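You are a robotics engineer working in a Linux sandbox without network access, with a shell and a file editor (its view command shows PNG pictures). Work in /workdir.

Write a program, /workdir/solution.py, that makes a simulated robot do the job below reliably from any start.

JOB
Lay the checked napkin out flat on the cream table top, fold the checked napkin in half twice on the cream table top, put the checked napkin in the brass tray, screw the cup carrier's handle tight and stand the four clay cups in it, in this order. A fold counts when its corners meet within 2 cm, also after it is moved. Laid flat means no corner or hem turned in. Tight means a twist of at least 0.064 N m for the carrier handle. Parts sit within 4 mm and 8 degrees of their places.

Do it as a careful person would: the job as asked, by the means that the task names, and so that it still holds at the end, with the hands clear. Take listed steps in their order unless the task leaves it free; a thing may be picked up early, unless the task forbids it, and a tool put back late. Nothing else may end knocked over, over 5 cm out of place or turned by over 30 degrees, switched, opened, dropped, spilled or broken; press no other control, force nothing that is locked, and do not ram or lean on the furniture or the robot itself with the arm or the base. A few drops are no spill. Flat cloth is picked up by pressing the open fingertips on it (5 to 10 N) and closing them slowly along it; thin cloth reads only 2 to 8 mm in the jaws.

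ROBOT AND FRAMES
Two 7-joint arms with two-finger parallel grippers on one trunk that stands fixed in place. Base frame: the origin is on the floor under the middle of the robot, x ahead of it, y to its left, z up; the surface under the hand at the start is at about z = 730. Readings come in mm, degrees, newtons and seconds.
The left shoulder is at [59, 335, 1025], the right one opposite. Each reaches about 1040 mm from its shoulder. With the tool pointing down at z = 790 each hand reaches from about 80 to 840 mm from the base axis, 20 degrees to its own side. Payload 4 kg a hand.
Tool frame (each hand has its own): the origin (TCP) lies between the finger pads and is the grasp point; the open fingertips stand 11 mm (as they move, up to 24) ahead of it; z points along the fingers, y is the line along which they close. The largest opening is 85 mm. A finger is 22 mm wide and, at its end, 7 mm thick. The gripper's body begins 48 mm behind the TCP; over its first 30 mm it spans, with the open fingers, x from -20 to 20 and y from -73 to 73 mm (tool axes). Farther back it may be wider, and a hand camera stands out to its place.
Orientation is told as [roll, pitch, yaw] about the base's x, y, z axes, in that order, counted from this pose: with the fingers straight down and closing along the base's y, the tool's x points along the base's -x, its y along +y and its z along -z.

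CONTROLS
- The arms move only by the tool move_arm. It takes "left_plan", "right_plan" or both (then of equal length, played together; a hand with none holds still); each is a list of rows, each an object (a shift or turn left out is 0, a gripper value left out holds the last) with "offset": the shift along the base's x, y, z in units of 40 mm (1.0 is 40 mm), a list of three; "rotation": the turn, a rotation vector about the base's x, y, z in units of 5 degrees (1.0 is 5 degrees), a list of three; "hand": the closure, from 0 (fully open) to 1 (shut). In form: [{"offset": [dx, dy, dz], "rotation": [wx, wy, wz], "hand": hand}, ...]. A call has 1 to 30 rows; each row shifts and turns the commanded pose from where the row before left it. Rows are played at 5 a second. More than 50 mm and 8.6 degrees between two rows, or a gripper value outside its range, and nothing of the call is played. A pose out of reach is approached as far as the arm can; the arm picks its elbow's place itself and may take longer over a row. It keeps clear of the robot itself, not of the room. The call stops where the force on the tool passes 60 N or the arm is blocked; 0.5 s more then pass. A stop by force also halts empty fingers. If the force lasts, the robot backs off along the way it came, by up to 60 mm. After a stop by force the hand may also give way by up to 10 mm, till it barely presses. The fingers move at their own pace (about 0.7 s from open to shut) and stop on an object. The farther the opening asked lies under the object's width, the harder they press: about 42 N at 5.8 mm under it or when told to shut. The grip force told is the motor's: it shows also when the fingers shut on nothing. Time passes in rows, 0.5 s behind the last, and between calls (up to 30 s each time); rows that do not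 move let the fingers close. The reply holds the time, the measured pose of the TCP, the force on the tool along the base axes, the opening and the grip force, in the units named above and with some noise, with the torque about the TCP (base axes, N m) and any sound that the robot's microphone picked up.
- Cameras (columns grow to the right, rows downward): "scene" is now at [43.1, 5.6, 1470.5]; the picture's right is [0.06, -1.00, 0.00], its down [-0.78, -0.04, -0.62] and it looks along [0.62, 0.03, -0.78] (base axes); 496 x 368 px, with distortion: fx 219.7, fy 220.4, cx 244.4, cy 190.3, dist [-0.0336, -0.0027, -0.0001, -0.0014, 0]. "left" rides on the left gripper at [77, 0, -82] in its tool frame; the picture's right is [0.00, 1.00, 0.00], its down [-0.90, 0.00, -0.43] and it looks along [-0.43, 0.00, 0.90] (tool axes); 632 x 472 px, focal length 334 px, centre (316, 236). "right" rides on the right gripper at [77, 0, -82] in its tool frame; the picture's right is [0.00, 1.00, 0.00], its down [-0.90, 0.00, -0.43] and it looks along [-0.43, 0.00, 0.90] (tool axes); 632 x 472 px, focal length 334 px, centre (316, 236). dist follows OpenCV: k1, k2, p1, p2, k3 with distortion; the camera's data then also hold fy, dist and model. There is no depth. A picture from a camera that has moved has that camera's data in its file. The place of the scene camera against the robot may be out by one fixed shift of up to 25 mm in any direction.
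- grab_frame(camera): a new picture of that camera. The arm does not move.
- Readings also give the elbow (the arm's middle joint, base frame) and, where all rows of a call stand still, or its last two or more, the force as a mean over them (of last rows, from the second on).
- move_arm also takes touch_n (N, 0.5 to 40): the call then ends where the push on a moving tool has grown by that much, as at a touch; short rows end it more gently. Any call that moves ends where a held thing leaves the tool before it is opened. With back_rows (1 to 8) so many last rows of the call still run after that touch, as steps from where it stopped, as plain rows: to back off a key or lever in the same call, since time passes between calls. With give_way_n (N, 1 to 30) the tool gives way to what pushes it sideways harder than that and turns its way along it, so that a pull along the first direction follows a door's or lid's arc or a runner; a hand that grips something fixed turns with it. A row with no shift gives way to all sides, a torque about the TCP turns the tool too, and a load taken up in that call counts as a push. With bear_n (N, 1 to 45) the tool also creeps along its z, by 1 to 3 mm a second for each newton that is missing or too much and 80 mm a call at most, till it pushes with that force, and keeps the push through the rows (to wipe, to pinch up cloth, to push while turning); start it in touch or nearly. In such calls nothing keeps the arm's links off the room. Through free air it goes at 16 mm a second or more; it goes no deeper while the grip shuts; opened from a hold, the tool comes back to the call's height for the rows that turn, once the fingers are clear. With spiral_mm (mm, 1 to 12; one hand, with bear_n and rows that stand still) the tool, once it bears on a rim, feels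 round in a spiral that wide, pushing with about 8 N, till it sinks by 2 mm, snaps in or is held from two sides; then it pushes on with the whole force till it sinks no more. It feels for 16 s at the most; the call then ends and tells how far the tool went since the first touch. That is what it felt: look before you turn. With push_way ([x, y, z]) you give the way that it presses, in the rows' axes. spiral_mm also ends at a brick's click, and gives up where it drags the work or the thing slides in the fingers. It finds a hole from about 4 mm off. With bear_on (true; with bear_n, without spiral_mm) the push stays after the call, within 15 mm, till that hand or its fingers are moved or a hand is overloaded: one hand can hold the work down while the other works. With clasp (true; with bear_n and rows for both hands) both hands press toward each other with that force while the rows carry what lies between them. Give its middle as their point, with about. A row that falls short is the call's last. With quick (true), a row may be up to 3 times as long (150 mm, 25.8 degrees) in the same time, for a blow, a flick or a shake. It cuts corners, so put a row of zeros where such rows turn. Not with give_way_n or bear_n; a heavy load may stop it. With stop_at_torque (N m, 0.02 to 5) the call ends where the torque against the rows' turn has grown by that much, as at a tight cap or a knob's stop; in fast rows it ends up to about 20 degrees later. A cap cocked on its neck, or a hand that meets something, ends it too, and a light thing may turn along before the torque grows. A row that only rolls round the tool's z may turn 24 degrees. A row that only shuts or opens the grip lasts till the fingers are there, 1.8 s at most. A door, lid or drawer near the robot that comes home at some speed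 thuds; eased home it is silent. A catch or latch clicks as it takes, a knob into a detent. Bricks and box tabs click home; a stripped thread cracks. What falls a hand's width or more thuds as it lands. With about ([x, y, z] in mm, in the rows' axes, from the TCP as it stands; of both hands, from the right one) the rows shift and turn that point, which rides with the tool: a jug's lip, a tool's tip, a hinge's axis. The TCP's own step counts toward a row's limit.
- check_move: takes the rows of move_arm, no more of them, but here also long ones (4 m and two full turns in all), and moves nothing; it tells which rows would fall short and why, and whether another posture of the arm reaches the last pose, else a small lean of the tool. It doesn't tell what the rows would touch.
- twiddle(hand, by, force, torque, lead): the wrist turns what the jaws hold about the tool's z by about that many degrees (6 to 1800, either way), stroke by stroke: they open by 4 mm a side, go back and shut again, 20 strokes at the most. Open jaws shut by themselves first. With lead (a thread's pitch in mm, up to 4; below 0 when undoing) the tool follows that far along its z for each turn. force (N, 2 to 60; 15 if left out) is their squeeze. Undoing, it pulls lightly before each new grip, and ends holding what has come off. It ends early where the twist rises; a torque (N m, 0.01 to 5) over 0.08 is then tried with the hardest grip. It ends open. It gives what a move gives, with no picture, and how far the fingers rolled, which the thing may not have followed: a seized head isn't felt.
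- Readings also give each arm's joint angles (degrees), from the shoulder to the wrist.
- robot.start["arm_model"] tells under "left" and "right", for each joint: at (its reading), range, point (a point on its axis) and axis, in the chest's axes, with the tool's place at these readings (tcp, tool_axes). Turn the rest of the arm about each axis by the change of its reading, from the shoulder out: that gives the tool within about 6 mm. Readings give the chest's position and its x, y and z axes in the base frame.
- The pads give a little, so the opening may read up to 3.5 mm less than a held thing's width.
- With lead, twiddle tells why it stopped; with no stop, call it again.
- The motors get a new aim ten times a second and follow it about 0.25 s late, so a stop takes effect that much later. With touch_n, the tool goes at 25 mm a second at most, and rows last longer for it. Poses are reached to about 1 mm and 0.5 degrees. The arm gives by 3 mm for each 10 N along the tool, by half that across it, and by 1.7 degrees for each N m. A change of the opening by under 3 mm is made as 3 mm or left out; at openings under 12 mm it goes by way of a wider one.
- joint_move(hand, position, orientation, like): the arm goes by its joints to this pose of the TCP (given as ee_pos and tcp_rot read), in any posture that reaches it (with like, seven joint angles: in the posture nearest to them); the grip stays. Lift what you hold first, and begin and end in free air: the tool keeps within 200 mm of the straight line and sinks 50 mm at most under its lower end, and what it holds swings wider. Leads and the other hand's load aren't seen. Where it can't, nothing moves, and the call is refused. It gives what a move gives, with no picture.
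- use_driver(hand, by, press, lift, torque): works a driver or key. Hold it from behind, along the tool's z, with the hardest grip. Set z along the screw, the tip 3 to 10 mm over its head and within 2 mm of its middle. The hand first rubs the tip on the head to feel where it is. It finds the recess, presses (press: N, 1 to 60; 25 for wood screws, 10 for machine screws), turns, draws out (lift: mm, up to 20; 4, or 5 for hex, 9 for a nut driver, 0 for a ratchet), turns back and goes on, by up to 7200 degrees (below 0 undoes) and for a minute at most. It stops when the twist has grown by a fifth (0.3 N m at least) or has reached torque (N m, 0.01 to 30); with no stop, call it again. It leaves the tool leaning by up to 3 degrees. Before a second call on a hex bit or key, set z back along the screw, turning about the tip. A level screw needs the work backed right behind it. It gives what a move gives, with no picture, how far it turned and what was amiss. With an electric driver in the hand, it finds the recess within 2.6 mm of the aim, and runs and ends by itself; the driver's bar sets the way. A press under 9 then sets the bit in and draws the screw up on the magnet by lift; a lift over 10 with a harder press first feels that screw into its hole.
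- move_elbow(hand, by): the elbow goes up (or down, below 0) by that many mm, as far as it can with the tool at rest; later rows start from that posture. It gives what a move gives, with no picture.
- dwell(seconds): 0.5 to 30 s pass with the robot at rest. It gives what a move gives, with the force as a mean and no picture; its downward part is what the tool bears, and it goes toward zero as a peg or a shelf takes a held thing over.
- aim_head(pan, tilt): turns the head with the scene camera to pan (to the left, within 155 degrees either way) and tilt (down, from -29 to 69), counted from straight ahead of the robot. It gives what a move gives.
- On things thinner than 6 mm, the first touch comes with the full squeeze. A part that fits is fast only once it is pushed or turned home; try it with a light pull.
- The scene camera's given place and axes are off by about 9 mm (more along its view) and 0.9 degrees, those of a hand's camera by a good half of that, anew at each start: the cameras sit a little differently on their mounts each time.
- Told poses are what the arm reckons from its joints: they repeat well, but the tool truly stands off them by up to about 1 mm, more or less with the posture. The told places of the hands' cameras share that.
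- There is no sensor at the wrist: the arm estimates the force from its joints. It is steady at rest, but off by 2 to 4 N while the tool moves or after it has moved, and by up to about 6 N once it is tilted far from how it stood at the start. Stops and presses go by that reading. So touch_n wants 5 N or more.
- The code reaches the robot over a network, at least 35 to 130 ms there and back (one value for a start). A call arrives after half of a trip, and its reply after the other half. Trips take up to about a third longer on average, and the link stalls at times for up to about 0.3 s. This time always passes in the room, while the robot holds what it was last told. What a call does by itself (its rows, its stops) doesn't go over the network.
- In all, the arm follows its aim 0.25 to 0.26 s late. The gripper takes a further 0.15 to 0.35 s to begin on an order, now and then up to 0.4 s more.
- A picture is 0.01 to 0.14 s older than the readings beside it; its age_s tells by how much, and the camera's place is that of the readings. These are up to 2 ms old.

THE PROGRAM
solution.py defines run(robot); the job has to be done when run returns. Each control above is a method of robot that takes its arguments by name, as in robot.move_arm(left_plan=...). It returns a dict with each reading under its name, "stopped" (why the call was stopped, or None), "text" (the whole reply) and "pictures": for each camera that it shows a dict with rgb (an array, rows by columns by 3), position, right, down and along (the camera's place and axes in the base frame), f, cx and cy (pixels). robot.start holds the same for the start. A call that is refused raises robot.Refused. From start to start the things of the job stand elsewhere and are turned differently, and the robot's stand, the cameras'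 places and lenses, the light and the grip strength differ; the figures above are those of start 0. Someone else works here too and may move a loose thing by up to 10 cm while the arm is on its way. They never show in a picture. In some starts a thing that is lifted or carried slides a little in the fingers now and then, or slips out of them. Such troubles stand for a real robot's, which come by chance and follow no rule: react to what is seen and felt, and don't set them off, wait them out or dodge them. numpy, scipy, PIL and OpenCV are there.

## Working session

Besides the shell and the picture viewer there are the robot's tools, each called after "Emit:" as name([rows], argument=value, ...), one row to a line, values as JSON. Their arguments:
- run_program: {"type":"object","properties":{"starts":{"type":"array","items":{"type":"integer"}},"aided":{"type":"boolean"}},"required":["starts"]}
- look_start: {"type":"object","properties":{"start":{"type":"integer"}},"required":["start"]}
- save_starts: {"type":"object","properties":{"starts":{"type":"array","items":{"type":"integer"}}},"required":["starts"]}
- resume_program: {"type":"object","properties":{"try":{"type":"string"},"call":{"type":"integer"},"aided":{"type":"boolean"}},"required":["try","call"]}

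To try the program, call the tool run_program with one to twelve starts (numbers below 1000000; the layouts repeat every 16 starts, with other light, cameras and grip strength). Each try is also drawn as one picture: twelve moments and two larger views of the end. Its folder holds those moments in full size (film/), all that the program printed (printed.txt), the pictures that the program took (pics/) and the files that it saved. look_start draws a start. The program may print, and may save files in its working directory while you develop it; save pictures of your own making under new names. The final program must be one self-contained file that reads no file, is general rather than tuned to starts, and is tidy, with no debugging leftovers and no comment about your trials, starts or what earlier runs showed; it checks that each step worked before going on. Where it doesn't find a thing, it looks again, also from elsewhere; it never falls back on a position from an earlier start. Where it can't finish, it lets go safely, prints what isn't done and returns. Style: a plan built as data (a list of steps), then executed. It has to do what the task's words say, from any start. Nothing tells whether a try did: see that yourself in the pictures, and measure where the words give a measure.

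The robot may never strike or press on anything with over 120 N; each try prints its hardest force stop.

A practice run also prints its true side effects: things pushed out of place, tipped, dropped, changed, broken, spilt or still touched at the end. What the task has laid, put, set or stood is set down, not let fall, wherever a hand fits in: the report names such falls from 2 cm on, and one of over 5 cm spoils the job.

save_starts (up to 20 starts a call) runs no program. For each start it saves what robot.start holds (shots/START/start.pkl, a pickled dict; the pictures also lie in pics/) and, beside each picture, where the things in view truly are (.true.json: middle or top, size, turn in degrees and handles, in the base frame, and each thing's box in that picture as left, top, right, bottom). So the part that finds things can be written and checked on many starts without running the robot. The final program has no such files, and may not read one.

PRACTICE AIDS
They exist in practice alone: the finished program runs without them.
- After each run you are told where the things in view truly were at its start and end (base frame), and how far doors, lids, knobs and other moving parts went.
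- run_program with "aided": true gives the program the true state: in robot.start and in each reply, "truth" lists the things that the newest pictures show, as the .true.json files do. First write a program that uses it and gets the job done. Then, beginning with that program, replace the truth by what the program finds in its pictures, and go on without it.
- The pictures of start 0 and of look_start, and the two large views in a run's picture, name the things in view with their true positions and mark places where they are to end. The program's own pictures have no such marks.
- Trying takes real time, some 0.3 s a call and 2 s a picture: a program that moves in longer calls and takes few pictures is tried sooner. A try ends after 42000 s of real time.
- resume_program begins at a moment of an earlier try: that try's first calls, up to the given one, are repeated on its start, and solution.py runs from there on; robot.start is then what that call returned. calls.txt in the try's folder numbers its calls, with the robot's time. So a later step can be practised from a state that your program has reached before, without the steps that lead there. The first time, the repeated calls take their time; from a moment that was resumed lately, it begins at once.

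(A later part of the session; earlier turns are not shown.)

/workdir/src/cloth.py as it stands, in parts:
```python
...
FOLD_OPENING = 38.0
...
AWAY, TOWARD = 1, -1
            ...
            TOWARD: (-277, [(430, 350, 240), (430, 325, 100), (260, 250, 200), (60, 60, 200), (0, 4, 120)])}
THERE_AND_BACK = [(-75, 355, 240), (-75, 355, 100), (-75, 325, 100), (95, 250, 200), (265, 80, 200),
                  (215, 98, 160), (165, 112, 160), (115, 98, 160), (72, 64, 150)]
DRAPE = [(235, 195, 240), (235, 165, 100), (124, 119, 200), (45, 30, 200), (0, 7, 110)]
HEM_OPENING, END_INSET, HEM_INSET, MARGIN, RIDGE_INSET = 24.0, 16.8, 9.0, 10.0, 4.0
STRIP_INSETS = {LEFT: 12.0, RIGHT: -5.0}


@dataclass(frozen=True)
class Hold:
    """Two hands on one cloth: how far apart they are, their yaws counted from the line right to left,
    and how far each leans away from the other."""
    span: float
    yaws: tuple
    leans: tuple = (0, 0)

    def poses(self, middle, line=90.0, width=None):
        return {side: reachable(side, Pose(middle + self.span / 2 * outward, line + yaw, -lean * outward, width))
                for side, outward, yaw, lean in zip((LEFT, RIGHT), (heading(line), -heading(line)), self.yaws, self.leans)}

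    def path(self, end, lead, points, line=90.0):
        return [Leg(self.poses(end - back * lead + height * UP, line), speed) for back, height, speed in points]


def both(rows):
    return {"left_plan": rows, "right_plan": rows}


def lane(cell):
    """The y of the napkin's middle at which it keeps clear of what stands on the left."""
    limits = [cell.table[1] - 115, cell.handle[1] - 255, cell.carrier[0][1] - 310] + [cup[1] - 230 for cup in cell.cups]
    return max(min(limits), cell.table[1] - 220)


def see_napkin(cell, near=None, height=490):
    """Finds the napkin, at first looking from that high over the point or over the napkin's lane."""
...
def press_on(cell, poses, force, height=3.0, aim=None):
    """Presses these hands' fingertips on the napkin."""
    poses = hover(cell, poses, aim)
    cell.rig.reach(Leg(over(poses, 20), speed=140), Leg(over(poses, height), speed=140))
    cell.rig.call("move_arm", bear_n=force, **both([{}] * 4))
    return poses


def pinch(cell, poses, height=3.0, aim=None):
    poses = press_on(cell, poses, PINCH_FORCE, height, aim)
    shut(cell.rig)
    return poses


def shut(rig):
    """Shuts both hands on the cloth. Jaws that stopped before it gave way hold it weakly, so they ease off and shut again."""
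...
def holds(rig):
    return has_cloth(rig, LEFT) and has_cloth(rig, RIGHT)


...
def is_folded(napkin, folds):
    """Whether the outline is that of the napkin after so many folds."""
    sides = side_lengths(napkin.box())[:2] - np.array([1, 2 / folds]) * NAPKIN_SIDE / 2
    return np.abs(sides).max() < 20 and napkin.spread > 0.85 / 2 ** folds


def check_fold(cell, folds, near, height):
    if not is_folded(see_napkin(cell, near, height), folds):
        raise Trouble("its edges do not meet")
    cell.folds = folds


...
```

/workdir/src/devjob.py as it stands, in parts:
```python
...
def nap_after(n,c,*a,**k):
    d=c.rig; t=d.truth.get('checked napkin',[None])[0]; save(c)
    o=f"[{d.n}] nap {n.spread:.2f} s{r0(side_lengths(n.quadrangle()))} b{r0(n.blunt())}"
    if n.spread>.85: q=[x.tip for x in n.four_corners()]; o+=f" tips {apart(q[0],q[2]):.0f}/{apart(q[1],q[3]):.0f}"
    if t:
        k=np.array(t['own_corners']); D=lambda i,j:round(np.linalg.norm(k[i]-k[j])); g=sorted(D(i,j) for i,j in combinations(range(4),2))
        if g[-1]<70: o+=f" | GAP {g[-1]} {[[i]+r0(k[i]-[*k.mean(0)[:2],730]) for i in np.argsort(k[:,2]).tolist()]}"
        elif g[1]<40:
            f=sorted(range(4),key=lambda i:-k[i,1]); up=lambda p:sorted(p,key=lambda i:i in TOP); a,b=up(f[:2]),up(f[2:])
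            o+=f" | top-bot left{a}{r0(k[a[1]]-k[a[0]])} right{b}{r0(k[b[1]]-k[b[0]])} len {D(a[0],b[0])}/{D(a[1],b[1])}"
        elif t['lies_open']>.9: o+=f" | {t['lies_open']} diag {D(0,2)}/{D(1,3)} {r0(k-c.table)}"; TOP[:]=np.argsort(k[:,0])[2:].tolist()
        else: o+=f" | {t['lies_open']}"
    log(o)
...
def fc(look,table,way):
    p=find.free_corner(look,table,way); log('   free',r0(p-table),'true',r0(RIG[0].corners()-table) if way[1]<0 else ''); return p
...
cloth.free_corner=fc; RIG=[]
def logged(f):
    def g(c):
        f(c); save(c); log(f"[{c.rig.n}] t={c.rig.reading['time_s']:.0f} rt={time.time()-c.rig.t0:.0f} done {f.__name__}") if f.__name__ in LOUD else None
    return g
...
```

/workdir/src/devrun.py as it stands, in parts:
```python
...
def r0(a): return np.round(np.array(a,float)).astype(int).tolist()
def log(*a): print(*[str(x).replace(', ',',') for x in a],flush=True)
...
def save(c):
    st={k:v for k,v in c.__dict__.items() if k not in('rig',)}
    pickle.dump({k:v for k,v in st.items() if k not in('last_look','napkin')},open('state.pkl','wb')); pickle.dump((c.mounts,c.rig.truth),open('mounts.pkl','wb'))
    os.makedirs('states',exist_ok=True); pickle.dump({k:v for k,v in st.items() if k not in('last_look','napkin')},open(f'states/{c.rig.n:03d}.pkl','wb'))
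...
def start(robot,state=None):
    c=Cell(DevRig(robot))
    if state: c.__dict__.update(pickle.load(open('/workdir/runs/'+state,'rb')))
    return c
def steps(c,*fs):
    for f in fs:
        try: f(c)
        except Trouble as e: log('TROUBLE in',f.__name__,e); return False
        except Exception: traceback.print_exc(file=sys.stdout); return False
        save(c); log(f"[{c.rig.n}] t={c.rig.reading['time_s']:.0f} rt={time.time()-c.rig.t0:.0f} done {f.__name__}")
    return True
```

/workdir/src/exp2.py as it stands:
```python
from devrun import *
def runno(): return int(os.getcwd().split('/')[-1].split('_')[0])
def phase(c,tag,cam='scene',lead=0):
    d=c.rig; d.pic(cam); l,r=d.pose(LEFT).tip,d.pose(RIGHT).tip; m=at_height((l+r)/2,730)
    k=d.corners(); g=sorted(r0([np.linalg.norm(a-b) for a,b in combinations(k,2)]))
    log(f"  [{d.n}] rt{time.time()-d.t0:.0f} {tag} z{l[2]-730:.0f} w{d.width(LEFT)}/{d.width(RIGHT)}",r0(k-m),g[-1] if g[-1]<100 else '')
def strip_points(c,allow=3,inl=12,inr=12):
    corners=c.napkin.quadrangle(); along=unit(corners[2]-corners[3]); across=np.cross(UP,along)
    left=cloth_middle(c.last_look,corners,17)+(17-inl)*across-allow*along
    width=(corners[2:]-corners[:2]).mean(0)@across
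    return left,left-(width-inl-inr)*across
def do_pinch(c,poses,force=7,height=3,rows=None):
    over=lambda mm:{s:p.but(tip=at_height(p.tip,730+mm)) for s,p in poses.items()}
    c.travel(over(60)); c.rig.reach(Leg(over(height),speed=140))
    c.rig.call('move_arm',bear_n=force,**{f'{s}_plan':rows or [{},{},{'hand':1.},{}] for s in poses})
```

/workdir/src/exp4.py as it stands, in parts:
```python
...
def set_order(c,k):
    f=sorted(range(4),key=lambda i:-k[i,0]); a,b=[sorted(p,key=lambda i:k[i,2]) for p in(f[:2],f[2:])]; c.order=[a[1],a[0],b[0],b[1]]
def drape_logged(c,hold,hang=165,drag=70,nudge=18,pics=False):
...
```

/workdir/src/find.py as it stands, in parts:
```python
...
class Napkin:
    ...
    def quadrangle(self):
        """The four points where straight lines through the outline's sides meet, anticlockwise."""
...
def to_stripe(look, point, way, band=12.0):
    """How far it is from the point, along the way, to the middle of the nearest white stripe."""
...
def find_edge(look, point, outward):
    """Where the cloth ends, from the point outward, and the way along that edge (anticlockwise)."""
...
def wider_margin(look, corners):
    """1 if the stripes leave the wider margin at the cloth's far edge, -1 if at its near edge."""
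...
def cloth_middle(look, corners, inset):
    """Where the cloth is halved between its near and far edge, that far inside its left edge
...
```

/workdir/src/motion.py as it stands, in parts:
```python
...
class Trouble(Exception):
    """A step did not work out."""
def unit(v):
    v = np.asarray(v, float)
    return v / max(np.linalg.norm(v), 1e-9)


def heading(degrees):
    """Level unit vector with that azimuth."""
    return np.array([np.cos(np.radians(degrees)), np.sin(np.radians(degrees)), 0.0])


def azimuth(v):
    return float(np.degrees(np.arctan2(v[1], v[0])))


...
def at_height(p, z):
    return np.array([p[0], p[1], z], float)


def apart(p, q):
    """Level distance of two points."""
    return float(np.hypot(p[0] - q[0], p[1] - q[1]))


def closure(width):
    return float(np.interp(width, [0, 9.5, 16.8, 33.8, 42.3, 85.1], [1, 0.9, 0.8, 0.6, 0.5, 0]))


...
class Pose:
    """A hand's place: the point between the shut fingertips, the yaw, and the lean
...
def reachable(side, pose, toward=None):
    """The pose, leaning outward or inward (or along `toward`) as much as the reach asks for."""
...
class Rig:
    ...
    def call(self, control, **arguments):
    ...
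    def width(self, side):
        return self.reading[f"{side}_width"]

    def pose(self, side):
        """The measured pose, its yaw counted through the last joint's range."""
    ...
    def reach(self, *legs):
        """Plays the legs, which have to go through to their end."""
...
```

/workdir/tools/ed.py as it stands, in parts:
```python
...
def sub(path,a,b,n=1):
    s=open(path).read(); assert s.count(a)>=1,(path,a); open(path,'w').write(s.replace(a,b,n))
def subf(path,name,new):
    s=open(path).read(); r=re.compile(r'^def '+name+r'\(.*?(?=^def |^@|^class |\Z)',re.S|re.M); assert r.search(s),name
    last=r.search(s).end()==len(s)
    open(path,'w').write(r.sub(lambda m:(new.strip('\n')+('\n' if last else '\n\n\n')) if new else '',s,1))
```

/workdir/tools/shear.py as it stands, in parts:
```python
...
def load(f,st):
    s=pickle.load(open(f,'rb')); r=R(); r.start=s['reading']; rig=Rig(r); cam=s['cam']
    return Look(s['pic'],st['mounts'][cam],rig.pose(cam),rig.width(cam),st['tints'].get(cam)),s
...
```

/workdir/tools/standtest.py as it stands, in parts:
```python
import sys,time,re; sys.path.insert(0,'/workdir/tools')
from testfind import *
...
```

```bash
cd /workdir; cat src/dev2.py src/exp7.py; sed -n '/^def drape/,$p' src/cloth_old.txt; cat tools/ed.py; for r in 071 072 073; do tail -n 14 runs/${r}_*/printed.txt; done
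```

```text
"""Development rig: logs calls, saves pictures with truth."""
import json, os, time, pickle
import numpy as np
from motion import *
def startno(): return int(os.getcwd().split('start')[-1].split('_')[0])
class DevRig(Rig):
    def __init__(s,robot):
        super().__init__(robot); s.n=0; s.maxelbow=0; s.tw=[]; s.grips=[]; s.truth={}; s.t0=time.time(); s.take(robot.start)
        if 'left_ee_pos' not in s.reading: s.call('dwell',seconds=0.5)
    def take(s,r):
        by={}
        for t in r.get('truth') or []: by.setdefault(t['name'],[]).append(t)
        s.truth.update(by)
    def call(s,control,**k):
        r=super().call(control,**k); s.n+=1; s.take(r)
        if s.n>4: s.maxelbow=max(s.maxelbow,s.reading['left_elbow'][1])
        if control=='move_arm' and any(p[-1].get('hand')==1.0 and len(p)<3 for q,p in k.items() if q.endswith('_plan')): s.grips.append(f"{r['time_s']%100:.1f}:"+'/'.join(f"{r[a+'_width']},{r[a+'_grasp_force']:.0f},{r[a+'_wrist_force'][2]:.0f}" for a in(LEFT,RIGHT)))
        if control=='twiddle': s.tw.append(round(r['fingers rolled']))
        if r.get('stopped') and 'as was asked' not in r['stopped'] and 'torque asked' not in r['stopped']: print('  stopped:',r['stopped'][:150])
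        for cam,p in r.get('pictures',{}).items():
            os.makedirs('shots',exist_ok=True)
            pickle.dump({'pic':p,'cam':cam,'truth':r.get('truth'),'reading':{k:v for k,v in s.reading.items() if k not in('pictures','text','truth','arm_model')}},open(f'shots/{s.n:03d}_{cam}.pkl','wb'))
        return r
    def move(s,*legs,**k):
        st=super().move(*legs,**k)
        off=max(np.linalg.norm(s.pose(a).tip-g.tip) for a,g in legs[-1].goals.items())
        if st and 'left the tool' in st: print('  SLIP at',[np.round(s.pose(a).tip).tolist() for a in legs[-1].goals],s.n)
        elif off>10 and not k: print('  SHORT by',round(off),[l[:300] for l in s.reading['text'].split('\n') if not l.startswith(('left_','right_','chest','head','time_s','truth'))][:3],[np.round(s.pose(a).tip).tolist() for a in(LEFT,RIGHT)],s.reading['left_joint angles'])
        return st
    def pic(s,cam): return s.call('grab_frame',camera=cam)['pictures'][cam]
    def thing(s,name): return s.truth[name][0]
    def corners(s): return np.array(s.thing('checked napkin')['own_corners'])
    def show(s,tag,arms=(LEFT,RIGHT),nap=True):
        o=f"[{s.n}] t={s.reading['time_s']} rt={time.time()-s.t0:.0f} {tag}:"
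        for a in arms:
            p=s.pose(a); r=s.reading
            o+=f" {a[0].upper()}{np.round(p.tip).astype(int).tolist()} y{p.yaw:.0f} l{np.linalg.norm(p.lean):.0f} w{r[a+'_width']} F{np.round(r[a+'_wrist_force']).astype(int).tolist()} j3={r[a+'_joint angles'][2]:.0f} ey={r[a+'_elbow'][1]:.0f}"
        if nap: o+=f" nap{s.corners().astype(int).tolist()} {s.thing('checked napkin')['lies_open']}"
        print(o.replace(', ',','))
from devjob import *
from exp2 import phase
def corner_carry(c,tip,inward,end,lead,op=34,inset=22,high=True,along=None):
    d=c.rig; yaw=azimuth(inward) if along is None else along
    pose=reachable(RIGHT,Pose(at_height(tip+inset*inward,730),yaw,width=op)); P={RIGHT:pose}
    c.travel(over(P,60)); d.pic(RIGHT); d.reach(Leg(over(P,20),speed=140),Leg(over(P,7),speed=140))
    d.call('move_arm',bear_n=7,right_plan=[{}]*4); d.call('move_arm',right_plan=[{'hand':1.}])
    if d.reading['right_grasp_force']<24: d.call('move_arm',right_plan=[{'hand':closure(d.width(RIGHT)+3.5)},{'hand':1.}])
    log('   grip',*d.grips[-2:]); yaw2=yaw+wrap(lead+180-azimuth(inward)); L=heading(lead)
    at=lambda back,z,w=None:{RIGHT:reachable(RIGHT,Pose(end-back*L+z*UP,yaw2,width=w))}
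    d.reach(Leg({RIGHT:pose.but(tip=pose.tip+60*inward+250*UP,width=None)},speed=200),Leg(at(290,250)))
    d.pic('scene'); log('   hang',r0(d.corners()-d.pose(RIGHT).tip))
    d.reach(Leg(at(290,215),speed=100),Leg(at(170,160),speed=200),Leg(at(50,35),speed=200),Leg(at(0,8),speed=110))
    d.call('move_arm',bear_n=4,right_plan=[{},{},{'hand':closure(op)},{}]); d.reach(Leg(at(0,60)))
    cloth.see_napkin(c,end-100*L,340)
def drape(cell, yaws, end, lead, line, hang, drag, nudge):
    """Lifts the pinched line of the cloth till both sides hang, and lays it at the end with them trailing."""
    rig = cell.rig
    left, right = rig.pose(LEFT).tip, rig.pose(RIGHT).tip
    hold = Hold(apart(left, right) - 1, yaws)
    rig.reach(Leg(hold.poses(at_height((left + right) / 2, TABLE_Z + 160), azimuth(left - right)), speed=200))
    if not holds(rig):
        raise Trouble("the napkin has slipped out of a hand")
    points = [(hang + drag, hang + 30, 240), (hang + drag, hang, 100), (0.75 * hang, 0.72 * hang, 200), (45, 30, 200), (0, 7, 110)]
    rig.reach(*hold.path(end, lead, points, line), Leg(hold.poses(end + 7 * UP, line, 22), rows=2),
              Leg(hold.poses(end + 7 * UP, line), rows=2), *hold.path(end, lead, [(-nudge, 8, 50), (-nudge - 3, 60, 240)], line))


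def pinch_middle(cell, yaws, allowances, insets):
    """Pinches the line that halves the cloth between its near and far edge: left and right by the allowances
    beyond it, and by the insets inside the edges."""
    def aim(side, look):
        index, outward = (0, across) if side == LEFT else (1, -across)
        edge, along = find_edge(look, ends[index], outward)
        stripe = edge - beyond * ahead
        middle = to_stripe(look, stripe - 15 * outward, ahead, 9)
        if cell.folds and side == RIGHT:
            middle = (to_stripe(look, stripe - 28 * outward, ahead, 9) + to_stripe(look, stripe - 5 * outward, along, 3)) / 2
        return edge + (middle + allowances[index] - PRESS_CREEP) * ahead - insets[index] * outward

    corners = cell.napkin.quadrangle()
    beyond = wider_margin(cell.last_look, corners) * STRIPE_OFF_MIDDLE
    ends = [cloth_middle(cell.last_look, corners, inset) for inset in (17, -17)]
    across = unit(ends[0] - ends[1])
    ahead = np.cross(across, UP)
    hold = Hold(apart(*ends) + 2 * 17 - sum(insets), yaws)
    pinch(cell, hold.poses((ends[0] + ends[1] + (insets[1] - insets[0]) * across) / 2, azimuth(across), FOLD_OPENING), aim=aim)


def is_folded(napkin, folds):
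    """Whether the outline is that of the napkin after so many folds."""
    sides = side_lengths(napkin.box())[:2] - np.array([2 / folds, 1]) * NAPKIN_SIDE / 2
    return np.abs(sides).max() < 20 and napkin.spread > 0.85 / 2 ** folds


def check_fold(cell, folds, near, height):
    if not is_folded(see_napkin(cell, near, height), folds):
        raise Trouble("its edges do not meet")
    cell.folds = folds


def fold_first(cell):
    """Lifts the middle line, turns it to point ahead and lays the doubled napkin toward the left,
    with a narrow margin of the lower layer left bare."""
    pinch_middle(cell, (180, 180), (8.4, 9.2), (9, 9))
    end = at_height([cell.table[0] - 123, lane(cell) + 105], TABLE_Z)
    drape(cell, (180, 180), end, heading(90), 0, 165, 70, 18)
    check_fold(cell, 1, end - [0, 83, 0], 490)


def fold_second(cell):
    """Lifts the strip's middle, by the crease and by both layers' hems, and lays it down away from the robot."""
    pinch_middle(cell, (180, 0), (0, 0.5), (9, 16))
    if cell.rig.width(RIGHT) > STIFF_RIDGE:
        cell.rig.call("move_arm", bear_n=SMOOTH_FORCE, **both([{}, {"hand": closure(FOLD_OPENING)}, {}]))
        raise Trouble("a stiff ridge keeps the jaws off the lower layer")
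    end = at_height([cell.table[0] - 60, lane(cell) + 70], TABLE_Z)
    drape(cell, (180, 0), end, heading(0), 90, 165, 70, 0)
    check_fold(cell, 2, end - [83, 0, 0], 340)


def fetch_tray(cell):
    """Draws the tray up to where both hands reach over it."""
    slide_tray(cell, cell.tray[0], lambda tray: (at_height([630, lane(cell) - 165], TABLE_Z), 0.0))


def put_in_tray(cell):
    """Carries the folded napkin by its crease."""
    _, right, left, _ = see_napkin(cell, cell.napkin.middle, 340).quadrangle()
    across = unit(left - right)
    hold, line = Hold(apart(left, right) - 28, (180, 0)), azimuth(across)
    poses = hold.poses((left + right) / 2 + across + 4 * heading(line + 90), line, 30)
    pinch(cell, {side: reachable(side, pose.but(lean=16 * heading(line + 90)), heading(line))
                 for side, pose in poses.items()}, 6)
    middle, yaw = cell.tray
    drape(cell, hold.yaws, middle + 70 * heading(yaw) + TRAY_FLOOR * UP, heading(yaw), yaw + 90, 160, 70, 10)
    check_fold(cell, 2, middle + TRAY_FLOOR * UP, 340)
    cell.folded_away = True


def napkin_needs(cell):
    """The action that the napkin calls for as it lies now."""
    if cell.folds and is_folded(see_napkin(cell), cell.folds):
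        return fold_second if cell.folds == 1 else fetch_tray
    cell.folds = 0
    return park_tray
import re
def sub(path,a,b,n=1):
    s=open(path).read(); assert s.count(a)>=1,(path,a); open(path,'w').write(s.replace(a,b,n))
def subf(path,name,new):
    s=open(path).read(); r=re.compile(r'^def '+name+r'\(.*?(?=^def |^@|^class |\Z)',re.S|re.M); assert r.search(s),name
    last=r.search(s).end()==len(s)
    open(path,'w').write(r.sub(lambda m:(new.strip('\n')+('\n' if last else '\n\n\n')) if new else '',s,1))
   band9 -0.4
   band9 1.0
   band3 -4.2
   band9 0.8
   aim l[-0.7,-1.6] at[1.6,-0.9,2.0] r[-2.6,-1.4] at[3.3,1.3,2.2]
   pinch l[-125,-11] y270 l0  r[-124,-151] y90 l0  72.5:2.4,34,8/3.2,8,11 74.3:2.4,34,8/2.4,34,-0
  [9] rt333 pinched z2 w2.4/2.4 [[153,-71,5],[151,-84,4],[-148,-87,4],[-144,-72,7]] 
  [12] rt524 laid z8 w2.4/2.4 [[-146,-73,1],[-149,-84,1],[-151,-89,5],[-151,-70,7]] 19
  [15] rt573 released z54 w24.3/24.3 [[-145,-73,1],[-147,-84,1],[-150,-89,6],[-149,-70,7]] 19
  [20] rt616 regripped z6 w2.4/2.4 [[-147,-72,1],[-149,-84,1],[-149,-90,5],[-148,-71,8]] 19
['88.2:2.4,34,0/2.4,34,2']
inset 25 20:56:21
   band9 -0.9
   band9 0.5
   band3 -4.8
   band9 0.5
   aim l[-1.0,-1.8] at[1.3,-1.4,2.7] r[-3.2,-1.5] at[2.4,0.7,2.1]
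   pinch l[-125,-11] y270 l0  r[-124,-142] y90 l0  71.9:2.9,7,8/6.1,24,8 73.8:2.4,33,2/2.9,34,1
  [9] rt333 pinched z3 w2.4/2.9 [[151,-79,6],[150,-90,4],[-149,-91,4],[-141,-79,7]] 
  [12] rt499 laid z8 w2.4/2.9 [[-145,-78,1],[-149,-87,1],[-150,-93,5],[-141,-82,9]] 16
  [14] rt544 released z55 w24.3/24.8 [[-144,-78,1],[-148,-86,1],[-149,-92,6],[-141,-82,10]] 17
  [18] rt633 regripped z9 w1.9/1.9 [[-146,-73,1],[-150,-82,1],[-152,-87,6],[-141,-76,10]] 16
['84.9:1.9,34,4/1.9,34,0']
21:10:17
inset 36 21:11:51
   band9 -0.7
   band9 0.7
   band3 -4.6
   band9 0.3
   aim l[-1.2,-1.4] at[0.2,-1.9,2.3] r[-2.9,-1.1] at[2.9,1.5,2.1]
   pinch l[-125,-11] y270 l0  r[-124,-131] y90 l0  71.9:2.9,10,10/2.9,9,8 73.7:2.4,33,3/2.4,34,1
  [9] rt268 pinched z2 w2.4/2.4 [[153,-80,5],[151,-93,4],[-155,-89,4],[-146,-76,7]] 
  [12] rt409 laid z7 w2.4/2.4 [[-142,-85,1],[-145,-95,1],[-158,-85,6],[-150,-68,9]] 29
  [14] rt429 released z53 w24.3/24.3 [[-142,-85,1],[-146,-95,1],[-159,-84,6],[-151,-68,9]] 29
  [18] rt465 regripped z9 w1.6/1.9 [[-144,-74,1],[-148,-84,1],[-159,-75,5],[-151,-60,9]] 25
['85.3:1.6,34,1/1.9,34,-1']
21:22:13
```

```bash
cd /workdir; python3 -c "
import pickle
s=pickle.load(open('shots/1/start.pkl','rb'))
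for j in s['arm_model']['right']['joints'] if 'joints' in s['arm_model']['right'] else s['arm_model']['right']: print(j)
st=pickle.load(open('runs/047_start1/states/040.pkl','rb')) if 0 else None
"; cat runs/066_start1/printed.txt | tail -n 20
```

```text
at
range
point
axis
slides
tcp
tool_axes
[9] nap 0.96 s[327,331,325,323] b[0,5,1,0] tips 465/455 | 0.97 diag 474/464 [[33,62,5],[-300,45,3],[-291,-284,2],[38,-273,3]]
[17] nap 0.96 s[327,331,326,324] b[0,4,1,0] tips 465/457 | 0.97 diag 474/465 [[34,61,5],[-300,46,3],[-291,-284,2],[38,-274,3]]
[25] nap 0.96 s[328,331,327,323] b[1,4,1,0] tips 464/457 | 0.97 diag 473/467 [[35,60,5],[-299,46,3],[-290,-284,2],[40,-275,3]]
[25] t=131 rt=84 done square_up
   aim l[6.7,2.9] at[0.3,-0.4,2.0] r[6.1,0.1] at[2.0,0.8,1.4]
   pinch l[-132,40] y271 l0  r[-126,-268] y271 l0  43.5:1.9,8,8/1.9,34,9 45.2:1.9,34,0/1.9,34,9
[37] nap 0.49 s[335,170,331,161] b[2,6,2,2] | top-bot far[1,0][4,16,3] near[2,3][5,13,3] len 335/334
[37] t=160 rt=219 done fold_first
```

```bash
cd /workdir; cp src/cloth.py src/cloth_z.txt
cat > /tmp/e.py <<'E'
import sys; sys.path.insert(0,'/workdir/tools')
from ed import *
p='/workdir/src/cloth.py'
s=open(p).read()
a=s.index('THERE_AND_BACK ='); b=s.index('def both(')
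s=s[:a]+'''DRAPE = [(235, 195, 240), (235, 165, 100), (124, 119, 200), (45, 30, 200), (0, 7, 110)]
SLANTED_DRAPE = [(235, 195, 240, 45), (235, 165, 100, 45), (190, 125, 150, 45), (135, 95, 200, 40), (45, 30, 200, 15), (0, 7, 110, 0)]


@dataclass(frozen=True)
class Hold:
    """Two hands on one cloth: how far apart they are, and their yaws counted from the line right to left."""
    span: float
    yaws: tuple

    def poses(self, middle, line=90.0, width=None, lean=None):
        """With a lean, the hands lean only that way and no farther than they can."""
        return {side: reachable(side, Pose(middle + sign * self.span / 2 * heading(line), line + yaw,
                                           np.zeros(3) if lean is None else lean, width), None if lean is None else unit(lean))
                for side, sign, yaw in zip((LEFT, RIGHT), (1, -1), self.yaws)}

    def path(self, end, lead, points, line=90.0):
        return [Leg(self.poses(end - back * lead + height * UP, line, lean=-slant[0] * lead if any(slant) else None), speed)
                for back, height, speed, *slant in points]


'''+s[b:]
open(p,'w').write(s)
subf(p,'drape','''
def drape(cell, yaws, end, lead, line, points):
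    """Lifts the held line of the cloth till both sides hang, and stands it at the end with them trailing."""
    rig = cell.rig
    left, right = rig.pose(LEFT).tip, rig.pose(RIGHT).tip
    hold = Hold(apart(left, right) - 1, yaws)
    rig.reach(Leg(hold.poses(at_height((left + right) / 2, TABLE_Z + 190), azimuth(left - right)), speed=200))
    if not holds(rig):
        raise Trouble("the napkin has slipped out of a hand")
    rig.reach(*hold.path(end, lead, points, line))
    return hold


def let_stand(cell, hold, end, lead, line, nudge=0):
    cell.rig.reach(Leg(hold.poses(end + 7 * UP, line, 24), rows=2), Leg(hold.poses(end + 7 * UP, line), rows=2),
                   *hold.path(end, lead, [(-nudge, 8, 50), (-nudge, 55, 240)], line))
''')
subf(p,'pinch_middle','''
def pinch_middle(cell, yaws, allowances, insets):
    """Pinches the line that halves the cloth between its near and far edge: left and right by the allowances
    beyond it, and by the insets inside the edges."""
    def aim(side, look):
        index, outward = (0, across) if side == LEFT else (1, -across)
        edge, along = find_edge(look, ends[index], outward)
        stripe = edge - beyond * ahead
        middle = to_stripe(look, stripe - 15 * outward, ahead, 9)
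        if cell.folds and side == RIGHT:
            middle = (to_stripe(look, stripe - 28 * outward, ahead, 9) + to_stripe(look, stripe - 5 * outward, along, 3)) / 2
        return edge + (middle + allowances[index]) * ahead - insets[index] * outward

    corners = cell.napkin.quadrangle()
    beyond = wider_margin(cell.last_look, corners) * STRIPE_OFF_MIDDLE
    ends = [cloth_middle(cell.last_look, corners, inset) for inset in (17, -17)]
    across = unit(ends[0] - ends[1])
    ahead = np.cross(across, UP)
    hold = Hold(apart(*ends) + 2 * 17 - sum(insets), yaws)
    pinch(cell, hold.poses((ends[0] + ends[1] + (insets[1] - insets[0]) * across) / 2, azimuth(across), FOLD_OPENING), aim=aim)
''')
sub(p,'np.array([1, 2 / folds])','np.array([2 / folds, 1])')
subf(p,'fold_first','''
def fold_first(cell):
    """Lifts the middle line, turns it to point ahead and lays the doubled napkin toward the left,
    with a narrow margin of the lower layer left bare."""
    pinch_middle(cell, (180, 180), (8.4, 8.8), (9, 9))
    end = at_height([cell.table[0] - 123, lane(cell) + 105], TABLE_Z)
    let_stand(cell, drape(cell, (180, 180), end, heading(90), 0, DRAPE), end, heading(90), 0, 18)
    check_fold(cell, 1, end - [0, 83, 0], 490)
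''')
subf(p,'fold_second','''
def fold_second(cell):
    """Lifts the strip's middle, by the crease and by both layers' hems, and lays it down toward the robot."""
    pinch_middle(cell, (180, 0), (0, 0), (9, 25))
    end = at_height([max(cell.table[0] - 40, 595), cell.table[1] - 112], TABLE_Z)
    let_stand(cell, drape(cell, (180, 0), end, heading(180), 90, SLANTED_DRAPE), end, heading(180), 90)
    check_fold(cell, 2, end + [83, 0, 0], 340)
''')
E
python3 /tmp/e.py
cat > src/exp8.py <<'E'
from devjob import *
def stack(c,tag,way=None,cam=RIGHT):
    """corners bottom-up as X (along the trailing way), Y (to the right) from the right hand"""
    d=c.rig; d.pic(cam); k=d.corners()-at_height(d.pose(RIGHT).tip,730)
    if way is None: log(f'  [{d.n}] rt{time.time()-d.t0:.0f}',tag,r0(k)); return
    q=np.c_[k@way,-k[:,1],k[:,2]]; g=max(np.linalg.norm(a-b) for a,b in combinations(k,2)); o=np.argsort(q[:,2])
    j=d.reading
    log(f'  [{d.n}] rt{time.time()-d.t0:.0f} {tag} w{d.width(LEFT)}/{d.width(RIGHT)} GAP {g:.0f}',*[f'{i}:{r0(q[i])}' for i in o],f"j3 {j['left_joint angles'][2]:.0f}/{j['right_joint angles'][2]:.0f}")
def scoop(c,lean,op=36,bite=26):
    d=c.rig
    right,_,_,left=cloth.see_napkin(c,c.napkin.middle,340).quadrangle()
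    line=azimuth(left-right); inward=heading(line-90); hold=Hold(apart(left,right)-34,(180,0))
    P=hold.poses((left+right)/2+8*heading(line)+(bite-op/2)*inward,line,op,lean*inward)
    press_on(c,P,7,8); stack(c,'pressed',heading(0))
    ws=np.linspace(op,14,7)[1:]; step=(op-14)/12
    d.call('move_arm',bear_n=7,**both([{'offset':(step*inward/40).tolist(),'hand':closure(w)} for w in ws]+[{}])); stack(c,'gathered',heading(0)); d.pic(LEFT)
    shut(d); log('   ',*d.grips[-3:]); stack(c,'shut',heading(0)); d.pic(LEFT)
E
python3 - <<'E'
import re
s=open('/workdir/src/devjob.py').read()
s=s.replace("f=sorted(range(4),key=lambda i:-k[i,1])","f=sorted(range(4),key=lambda i:-k[i,0])").replace("top-bot left{a}","top-bot far{a}").replace("} right{b}","} near{b}")
s=s.replace("TOP[:]=np.argsort(k[:,0])[2:].tolist()","TOP[:]=np.argsort(k[:,0])[2:].tolist()")
a=s.index('def fc('); b=s.index('def logged')
s=s[:a]+'RIG=[]\n'+s[b:]
open('/workdir/src/devjob.py','w').write(s)
E
cat > solution.py <<'E'
import sys; sys.path.insert(0,'/workdir/src')
from exp8 import *
def run(robot):
    c=start(robot,'047_start1/states/040.pkl'); RIG[:]=[c.rig]; d=c.rig
    if not steps(c,lay_flat,fold_first): return
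    pinch_middle(c,(180,0),(0,0),(9,25)); stack(c,'pinched')
    end=at_height([max(c.table[0]-40,595),c.table[1]-112],730); B=heading(180)
    drape(c,(180,0),end,B,90,DRAPE); stack(c,'laid0',heading(0))
    h=drape(c,(180,0),end,B,90,SLANTED_DRAPE); stack(c,'laid45',heading(0))
    let_stand(c,h,end,B,90); stack(c,'released',heading(0)); d.pic(LEFT); cloth.see_napkin(c,end+[83,0,0],340); save(c)
    scoop(c,12)
    h=drape(c,(180,0),end-[40,0,0],B,90,DRAPE); stack(c,'carried0',heading(0))
    let_stand(c,h,end-[40,0,0],B,90); cloth.see_napkin(c,end+[43,0,0],340)
E
python3 - <<'E'
import sys; sys.path.insert(0,'/workdir/src')
from cloth import *
for T in ([570,10],[570,110],[720,10],[720,110]):
    end=at_height([max(T[0]-40,595),T[1]-112],730)
    print(T,[[round(np.linalg.norm(p.lean)) for p in l.goals.values()] for l in Hold(135,(180,0)).path(end,heading(180),SLANTED_DRAPE)])
E
```

```text
[570, 10] [[45, 45], [45, 44], [45, 39], [40, 32], [15, 15], [0, 0]]
[570, 110] [[45, 45], [45, 45], [42, 42], [37, 37], [15, 15], [0, 0]]
[720, 10] [[51, 45], [50, 45], [45, 44], [40, 38], [15, 15], [3, 0]]
[720, 110] [[45, 45], [45, 45], [45, 45], [40, 40], [15, 15], [0, 0]]
```

Emit:
resume_program(try="047_start1", call=40, aided=true)

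```text
start 1: the program ran to its end; ended at 207 s after 61 calls; force stops 0; side effects: none; picture: runs/084_start1/film.png
truly, at the start (base frame, mm): checked napkin middle [676.0, -50.0, 746.0], its own corners [[720.0, 58.0, 738.0], [650.0, -24.0, 730.0], [648.0, -169.0, 757.0], [760.0, -65.0, 732.0]], 19% lying open; cream table top top [670.0, 10.0, 730.0], turned -90.0 degrees; tea tray top [555.0, -289.0, 734.0], turned -81.0 degrees; cup carrier middle [465.0, 384.0, 753.0], turned 96.0 degrees; clay tea cup middle [615.0, 265.0, 762.0], turned -154.0 degrees; clay tea cup middle [611.0, 405.0, 762.0], turned 141.0 degrees; clay tea cup middle [710.0, 442.0, 762.0], turned -91.0 degrees; clay tea cup middle [715.0, 275.0, 762.0], turned -89.0 degrees; carrier handle middle [674.0, 161.0, 793.0], turned -57.0 degrees; brass tray middle [555.0, -289.0, 741.0], turned -81.0 degrees
truly, at the end (base frame, mm): checked napkin middle [653.0, -112.0, 734.0], its own corners [[732.0, -190.0, 738.0], [731.0, -204.0, 737.0], [728.0, -206.0, 732.0], [720.0, -193.0, 730.0]], 26% lying open; cream table top top [670.0, 10.0, 730.0], turned -90.0 degrees; tea tray top [854.0, -335.0, 734.0], turned -90.0 degrees; cup carrier middle [465.0, 384.0, 753.0], turned 96.0 degrees; clay tea cup middle [615.0, 265.0, 762.0], turned -154.0 degrees; clay tea cup middle [611.0, 405.0, 762.0], turned 141.0 degrees; clay tea cup middle [710.0, 442.0, 762.0], turned -91.0 degrees; clay tea cup middle [715.0, 275.0, 762.0], turned -89.0 degrees; carrier handle middle [674.0, 161.0, 793.0], turned -57.0 degrees; brass tray middle [854.0, -335.0, 741.0], turned -90.0 degrees; carrier leaflet middle [863.0, 215.0, 863.0], turned -88.0 degrees
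[2] nap 0.94 s[324,328,322,320] b[0,6,2,1] tips 465/445 | 0.95 diag 473/455 [[33,60,6],[-298,41,2],[-292,-283,2],[33,-271,3]]
[10] nap 0.96 s[329,331,326,326] b[1,4,1,0] tips 462/460 | 0.98 diag 472/470 [[33,59,4],[-301,46,3],[-290,-285,2],[41,-276,3]]
[10] t=112 rt=87 done lay_flat
   band9 0.3
   band9 0.2
   aim l[7.0,3.8] at[2.1,-1.6,2.1] r[7.4,-0.0] at[2.4,0.1,1.7]
   pinch l[-133,40] y272 l0  r[-125,-270] y272 l0  25.3:1.9,9,10/1.9,8,10 27.3:1.9,34,1/1.9,34,0
[22] nap 0.50 s[333,166,331,167] b[2,4,1,0] | top-bot far[1,0][2,15,4] near[2,3][2,14,2] len 336/336
[22] t=141 rt=450 done fold_first
   band9 -0.4
   band9 -0.0
   band3 -2.0
   band9 0.6
   aim l[-0.8,-3.3] at[2.0,-1.9,2.4] r[-2.6,-2.3] at[2.2,1.1,2.5]
   pinch l[-124,-8] y270 l0  r[-125,-141] y90 l0  53.5:3.2,8,10/2.9,7,10 55.2:2.4,34,1/2.4,34,1
  [30] rt614 pinched [[151,-13,6],[150,-28,1],[-154,-21,5],[-148,-8,7]]
  [33] rt753 laid0 w2.4/2.4 GAP 22 3:[139,12,1] 2:[150,26,1] 1:[150,30,6] 0:[151,15,8] j3 14/15
  [36] rt884 laid45 w2.4/2.4 GAP 17 3:[139,14,0] 2:[148,27,1] 1:[148,27,7] 0:[147,15,7] j3 10/13
  [38] rt919 released w24.3/24.3 GAP 17 3:[137,14,0] 2:[146,27,1] 1:[146,27,7] 0:[147,15,7] j3 10/13
[41] nap 0.25 s[166,171,168,170] b[4,1,1,3] | GAP 17 [[3,-7,7,0],[2,2,-6,1],[1,2,-6,7],[0,3,6,7]]
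[43] nap 0.25 s[165,171,169,169] b[3,1,0,4] | GAP 17 [[3,-7,7,0],[2,2,-6,1],[1,2,-6,7],[0,3,6,7]]
  [48] rt963 pressed w36.0/36.5 GAP 17 3:[146,12,0] 2:[155,25,1] 1:[155,25,7] 0:[156,13,7] j3 12/13
  [50] rt982 gathered w14.1/14.1 GAP 17 3:[140,14,0] 2:[148,27,1] 1:[149,27,7] 0:[149,15,7] j3 12/13
    91.6:2.4,34,4/5.6,5,4 93.3:2.4,34,4/2.9,33,1
  [54] rt1127 shut w2.4/2.9 GAP 18 3:[134,18,0] 2:[142,32,1] 1:[142,32,7] 0:[143,19,7] j3 12/13
  [58] rt1219 carried0 w2.4/2.9 GAP 18 3:[130,23,0] 2:[137,36,2] 1:[141,34,7] 0:[142,20,8] j3 10/14
[61] nap 0.26 s[166,173,168,171] b[4,3,1,2] | GAP 18 [[3,-8,5,0],[2,0,-8,2],[1,3,-6,7],[0,4,8,8]]
```

```bash
cd /workdir; cat tools/shots.py | head -20; ls runs/084_start1/shots | tr '\n' ' '; python3 tools/shots.py 4 480 084_start1:38,39,48,50,51,54,55,61
```

```text
import sys,glob,pickle,cv2,numpy as np
# usage: shots.py cols width [crop=x0,y0,x1,y1] run:n,n ...
cols,w=int(sys.argv[1]),int(sys.argv[2]); ims=[]; crop=None
for a in sys.argv[3:]:
    if a.startswith('crop='): crop=[int(v) for v in a[5:].split(',')]; continue
    run,_,ns=a.partition(':'); run=glob.glob(f'/workdir/runs/{run}*')[0]
    for f in ([glob.glob(f'{run}/shots/{int(n):03d}_*')[0] for n in ns.split(',')] if ns else sorted(glob.glob(run+'/shots/*'))):
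        im=pickle.load(open(f,'rb'))['pic']['rgb'][...,::-1]
        if crop: im=im[crop[1]:crop[3],crop[0]:crop[2]]
        h=int(w*im.shape[0]/im.shape[1]) if not ims else ims[0].shape[0]
        im=cv2.resize((255*(im/255)**.8).astype('u1'),(w,h),interpolation=cv2.INTER_CUBIC if w>im.shape[1] else cv2.INTER_AREA)
        cv2.putText(im,run.split('/')[-1][:3]+' '+f.split('/')[-1][:-4],(4,14),0,.45,(0,255,255),1); ims.append(im)
while len(ims)%cols: ims.append(ims[0]*0)
cv2.imwrite('/workdir/viz/a.png',np.vstack([np.hstack(ims[i:i+cols]) for i in range(0,len(ims),cols)]))
002_right.pkl 004_right.pkl 010_right.pkl 012_right.pkl 013_left.pkl 022_right.pkl 024_right.pkl 025_left.pkl 030_right.pkl 033_right.pkl 036_right.pkl 038_right.pkl 039_left.pkl 041_right.pkl 043_right.pkl 045_right.pkl 048_right.pkl 050_right.pkl 051_left.pkl 054_right.pkl 055_left.pkl 058_right.pkl 061_right.pkl 
```

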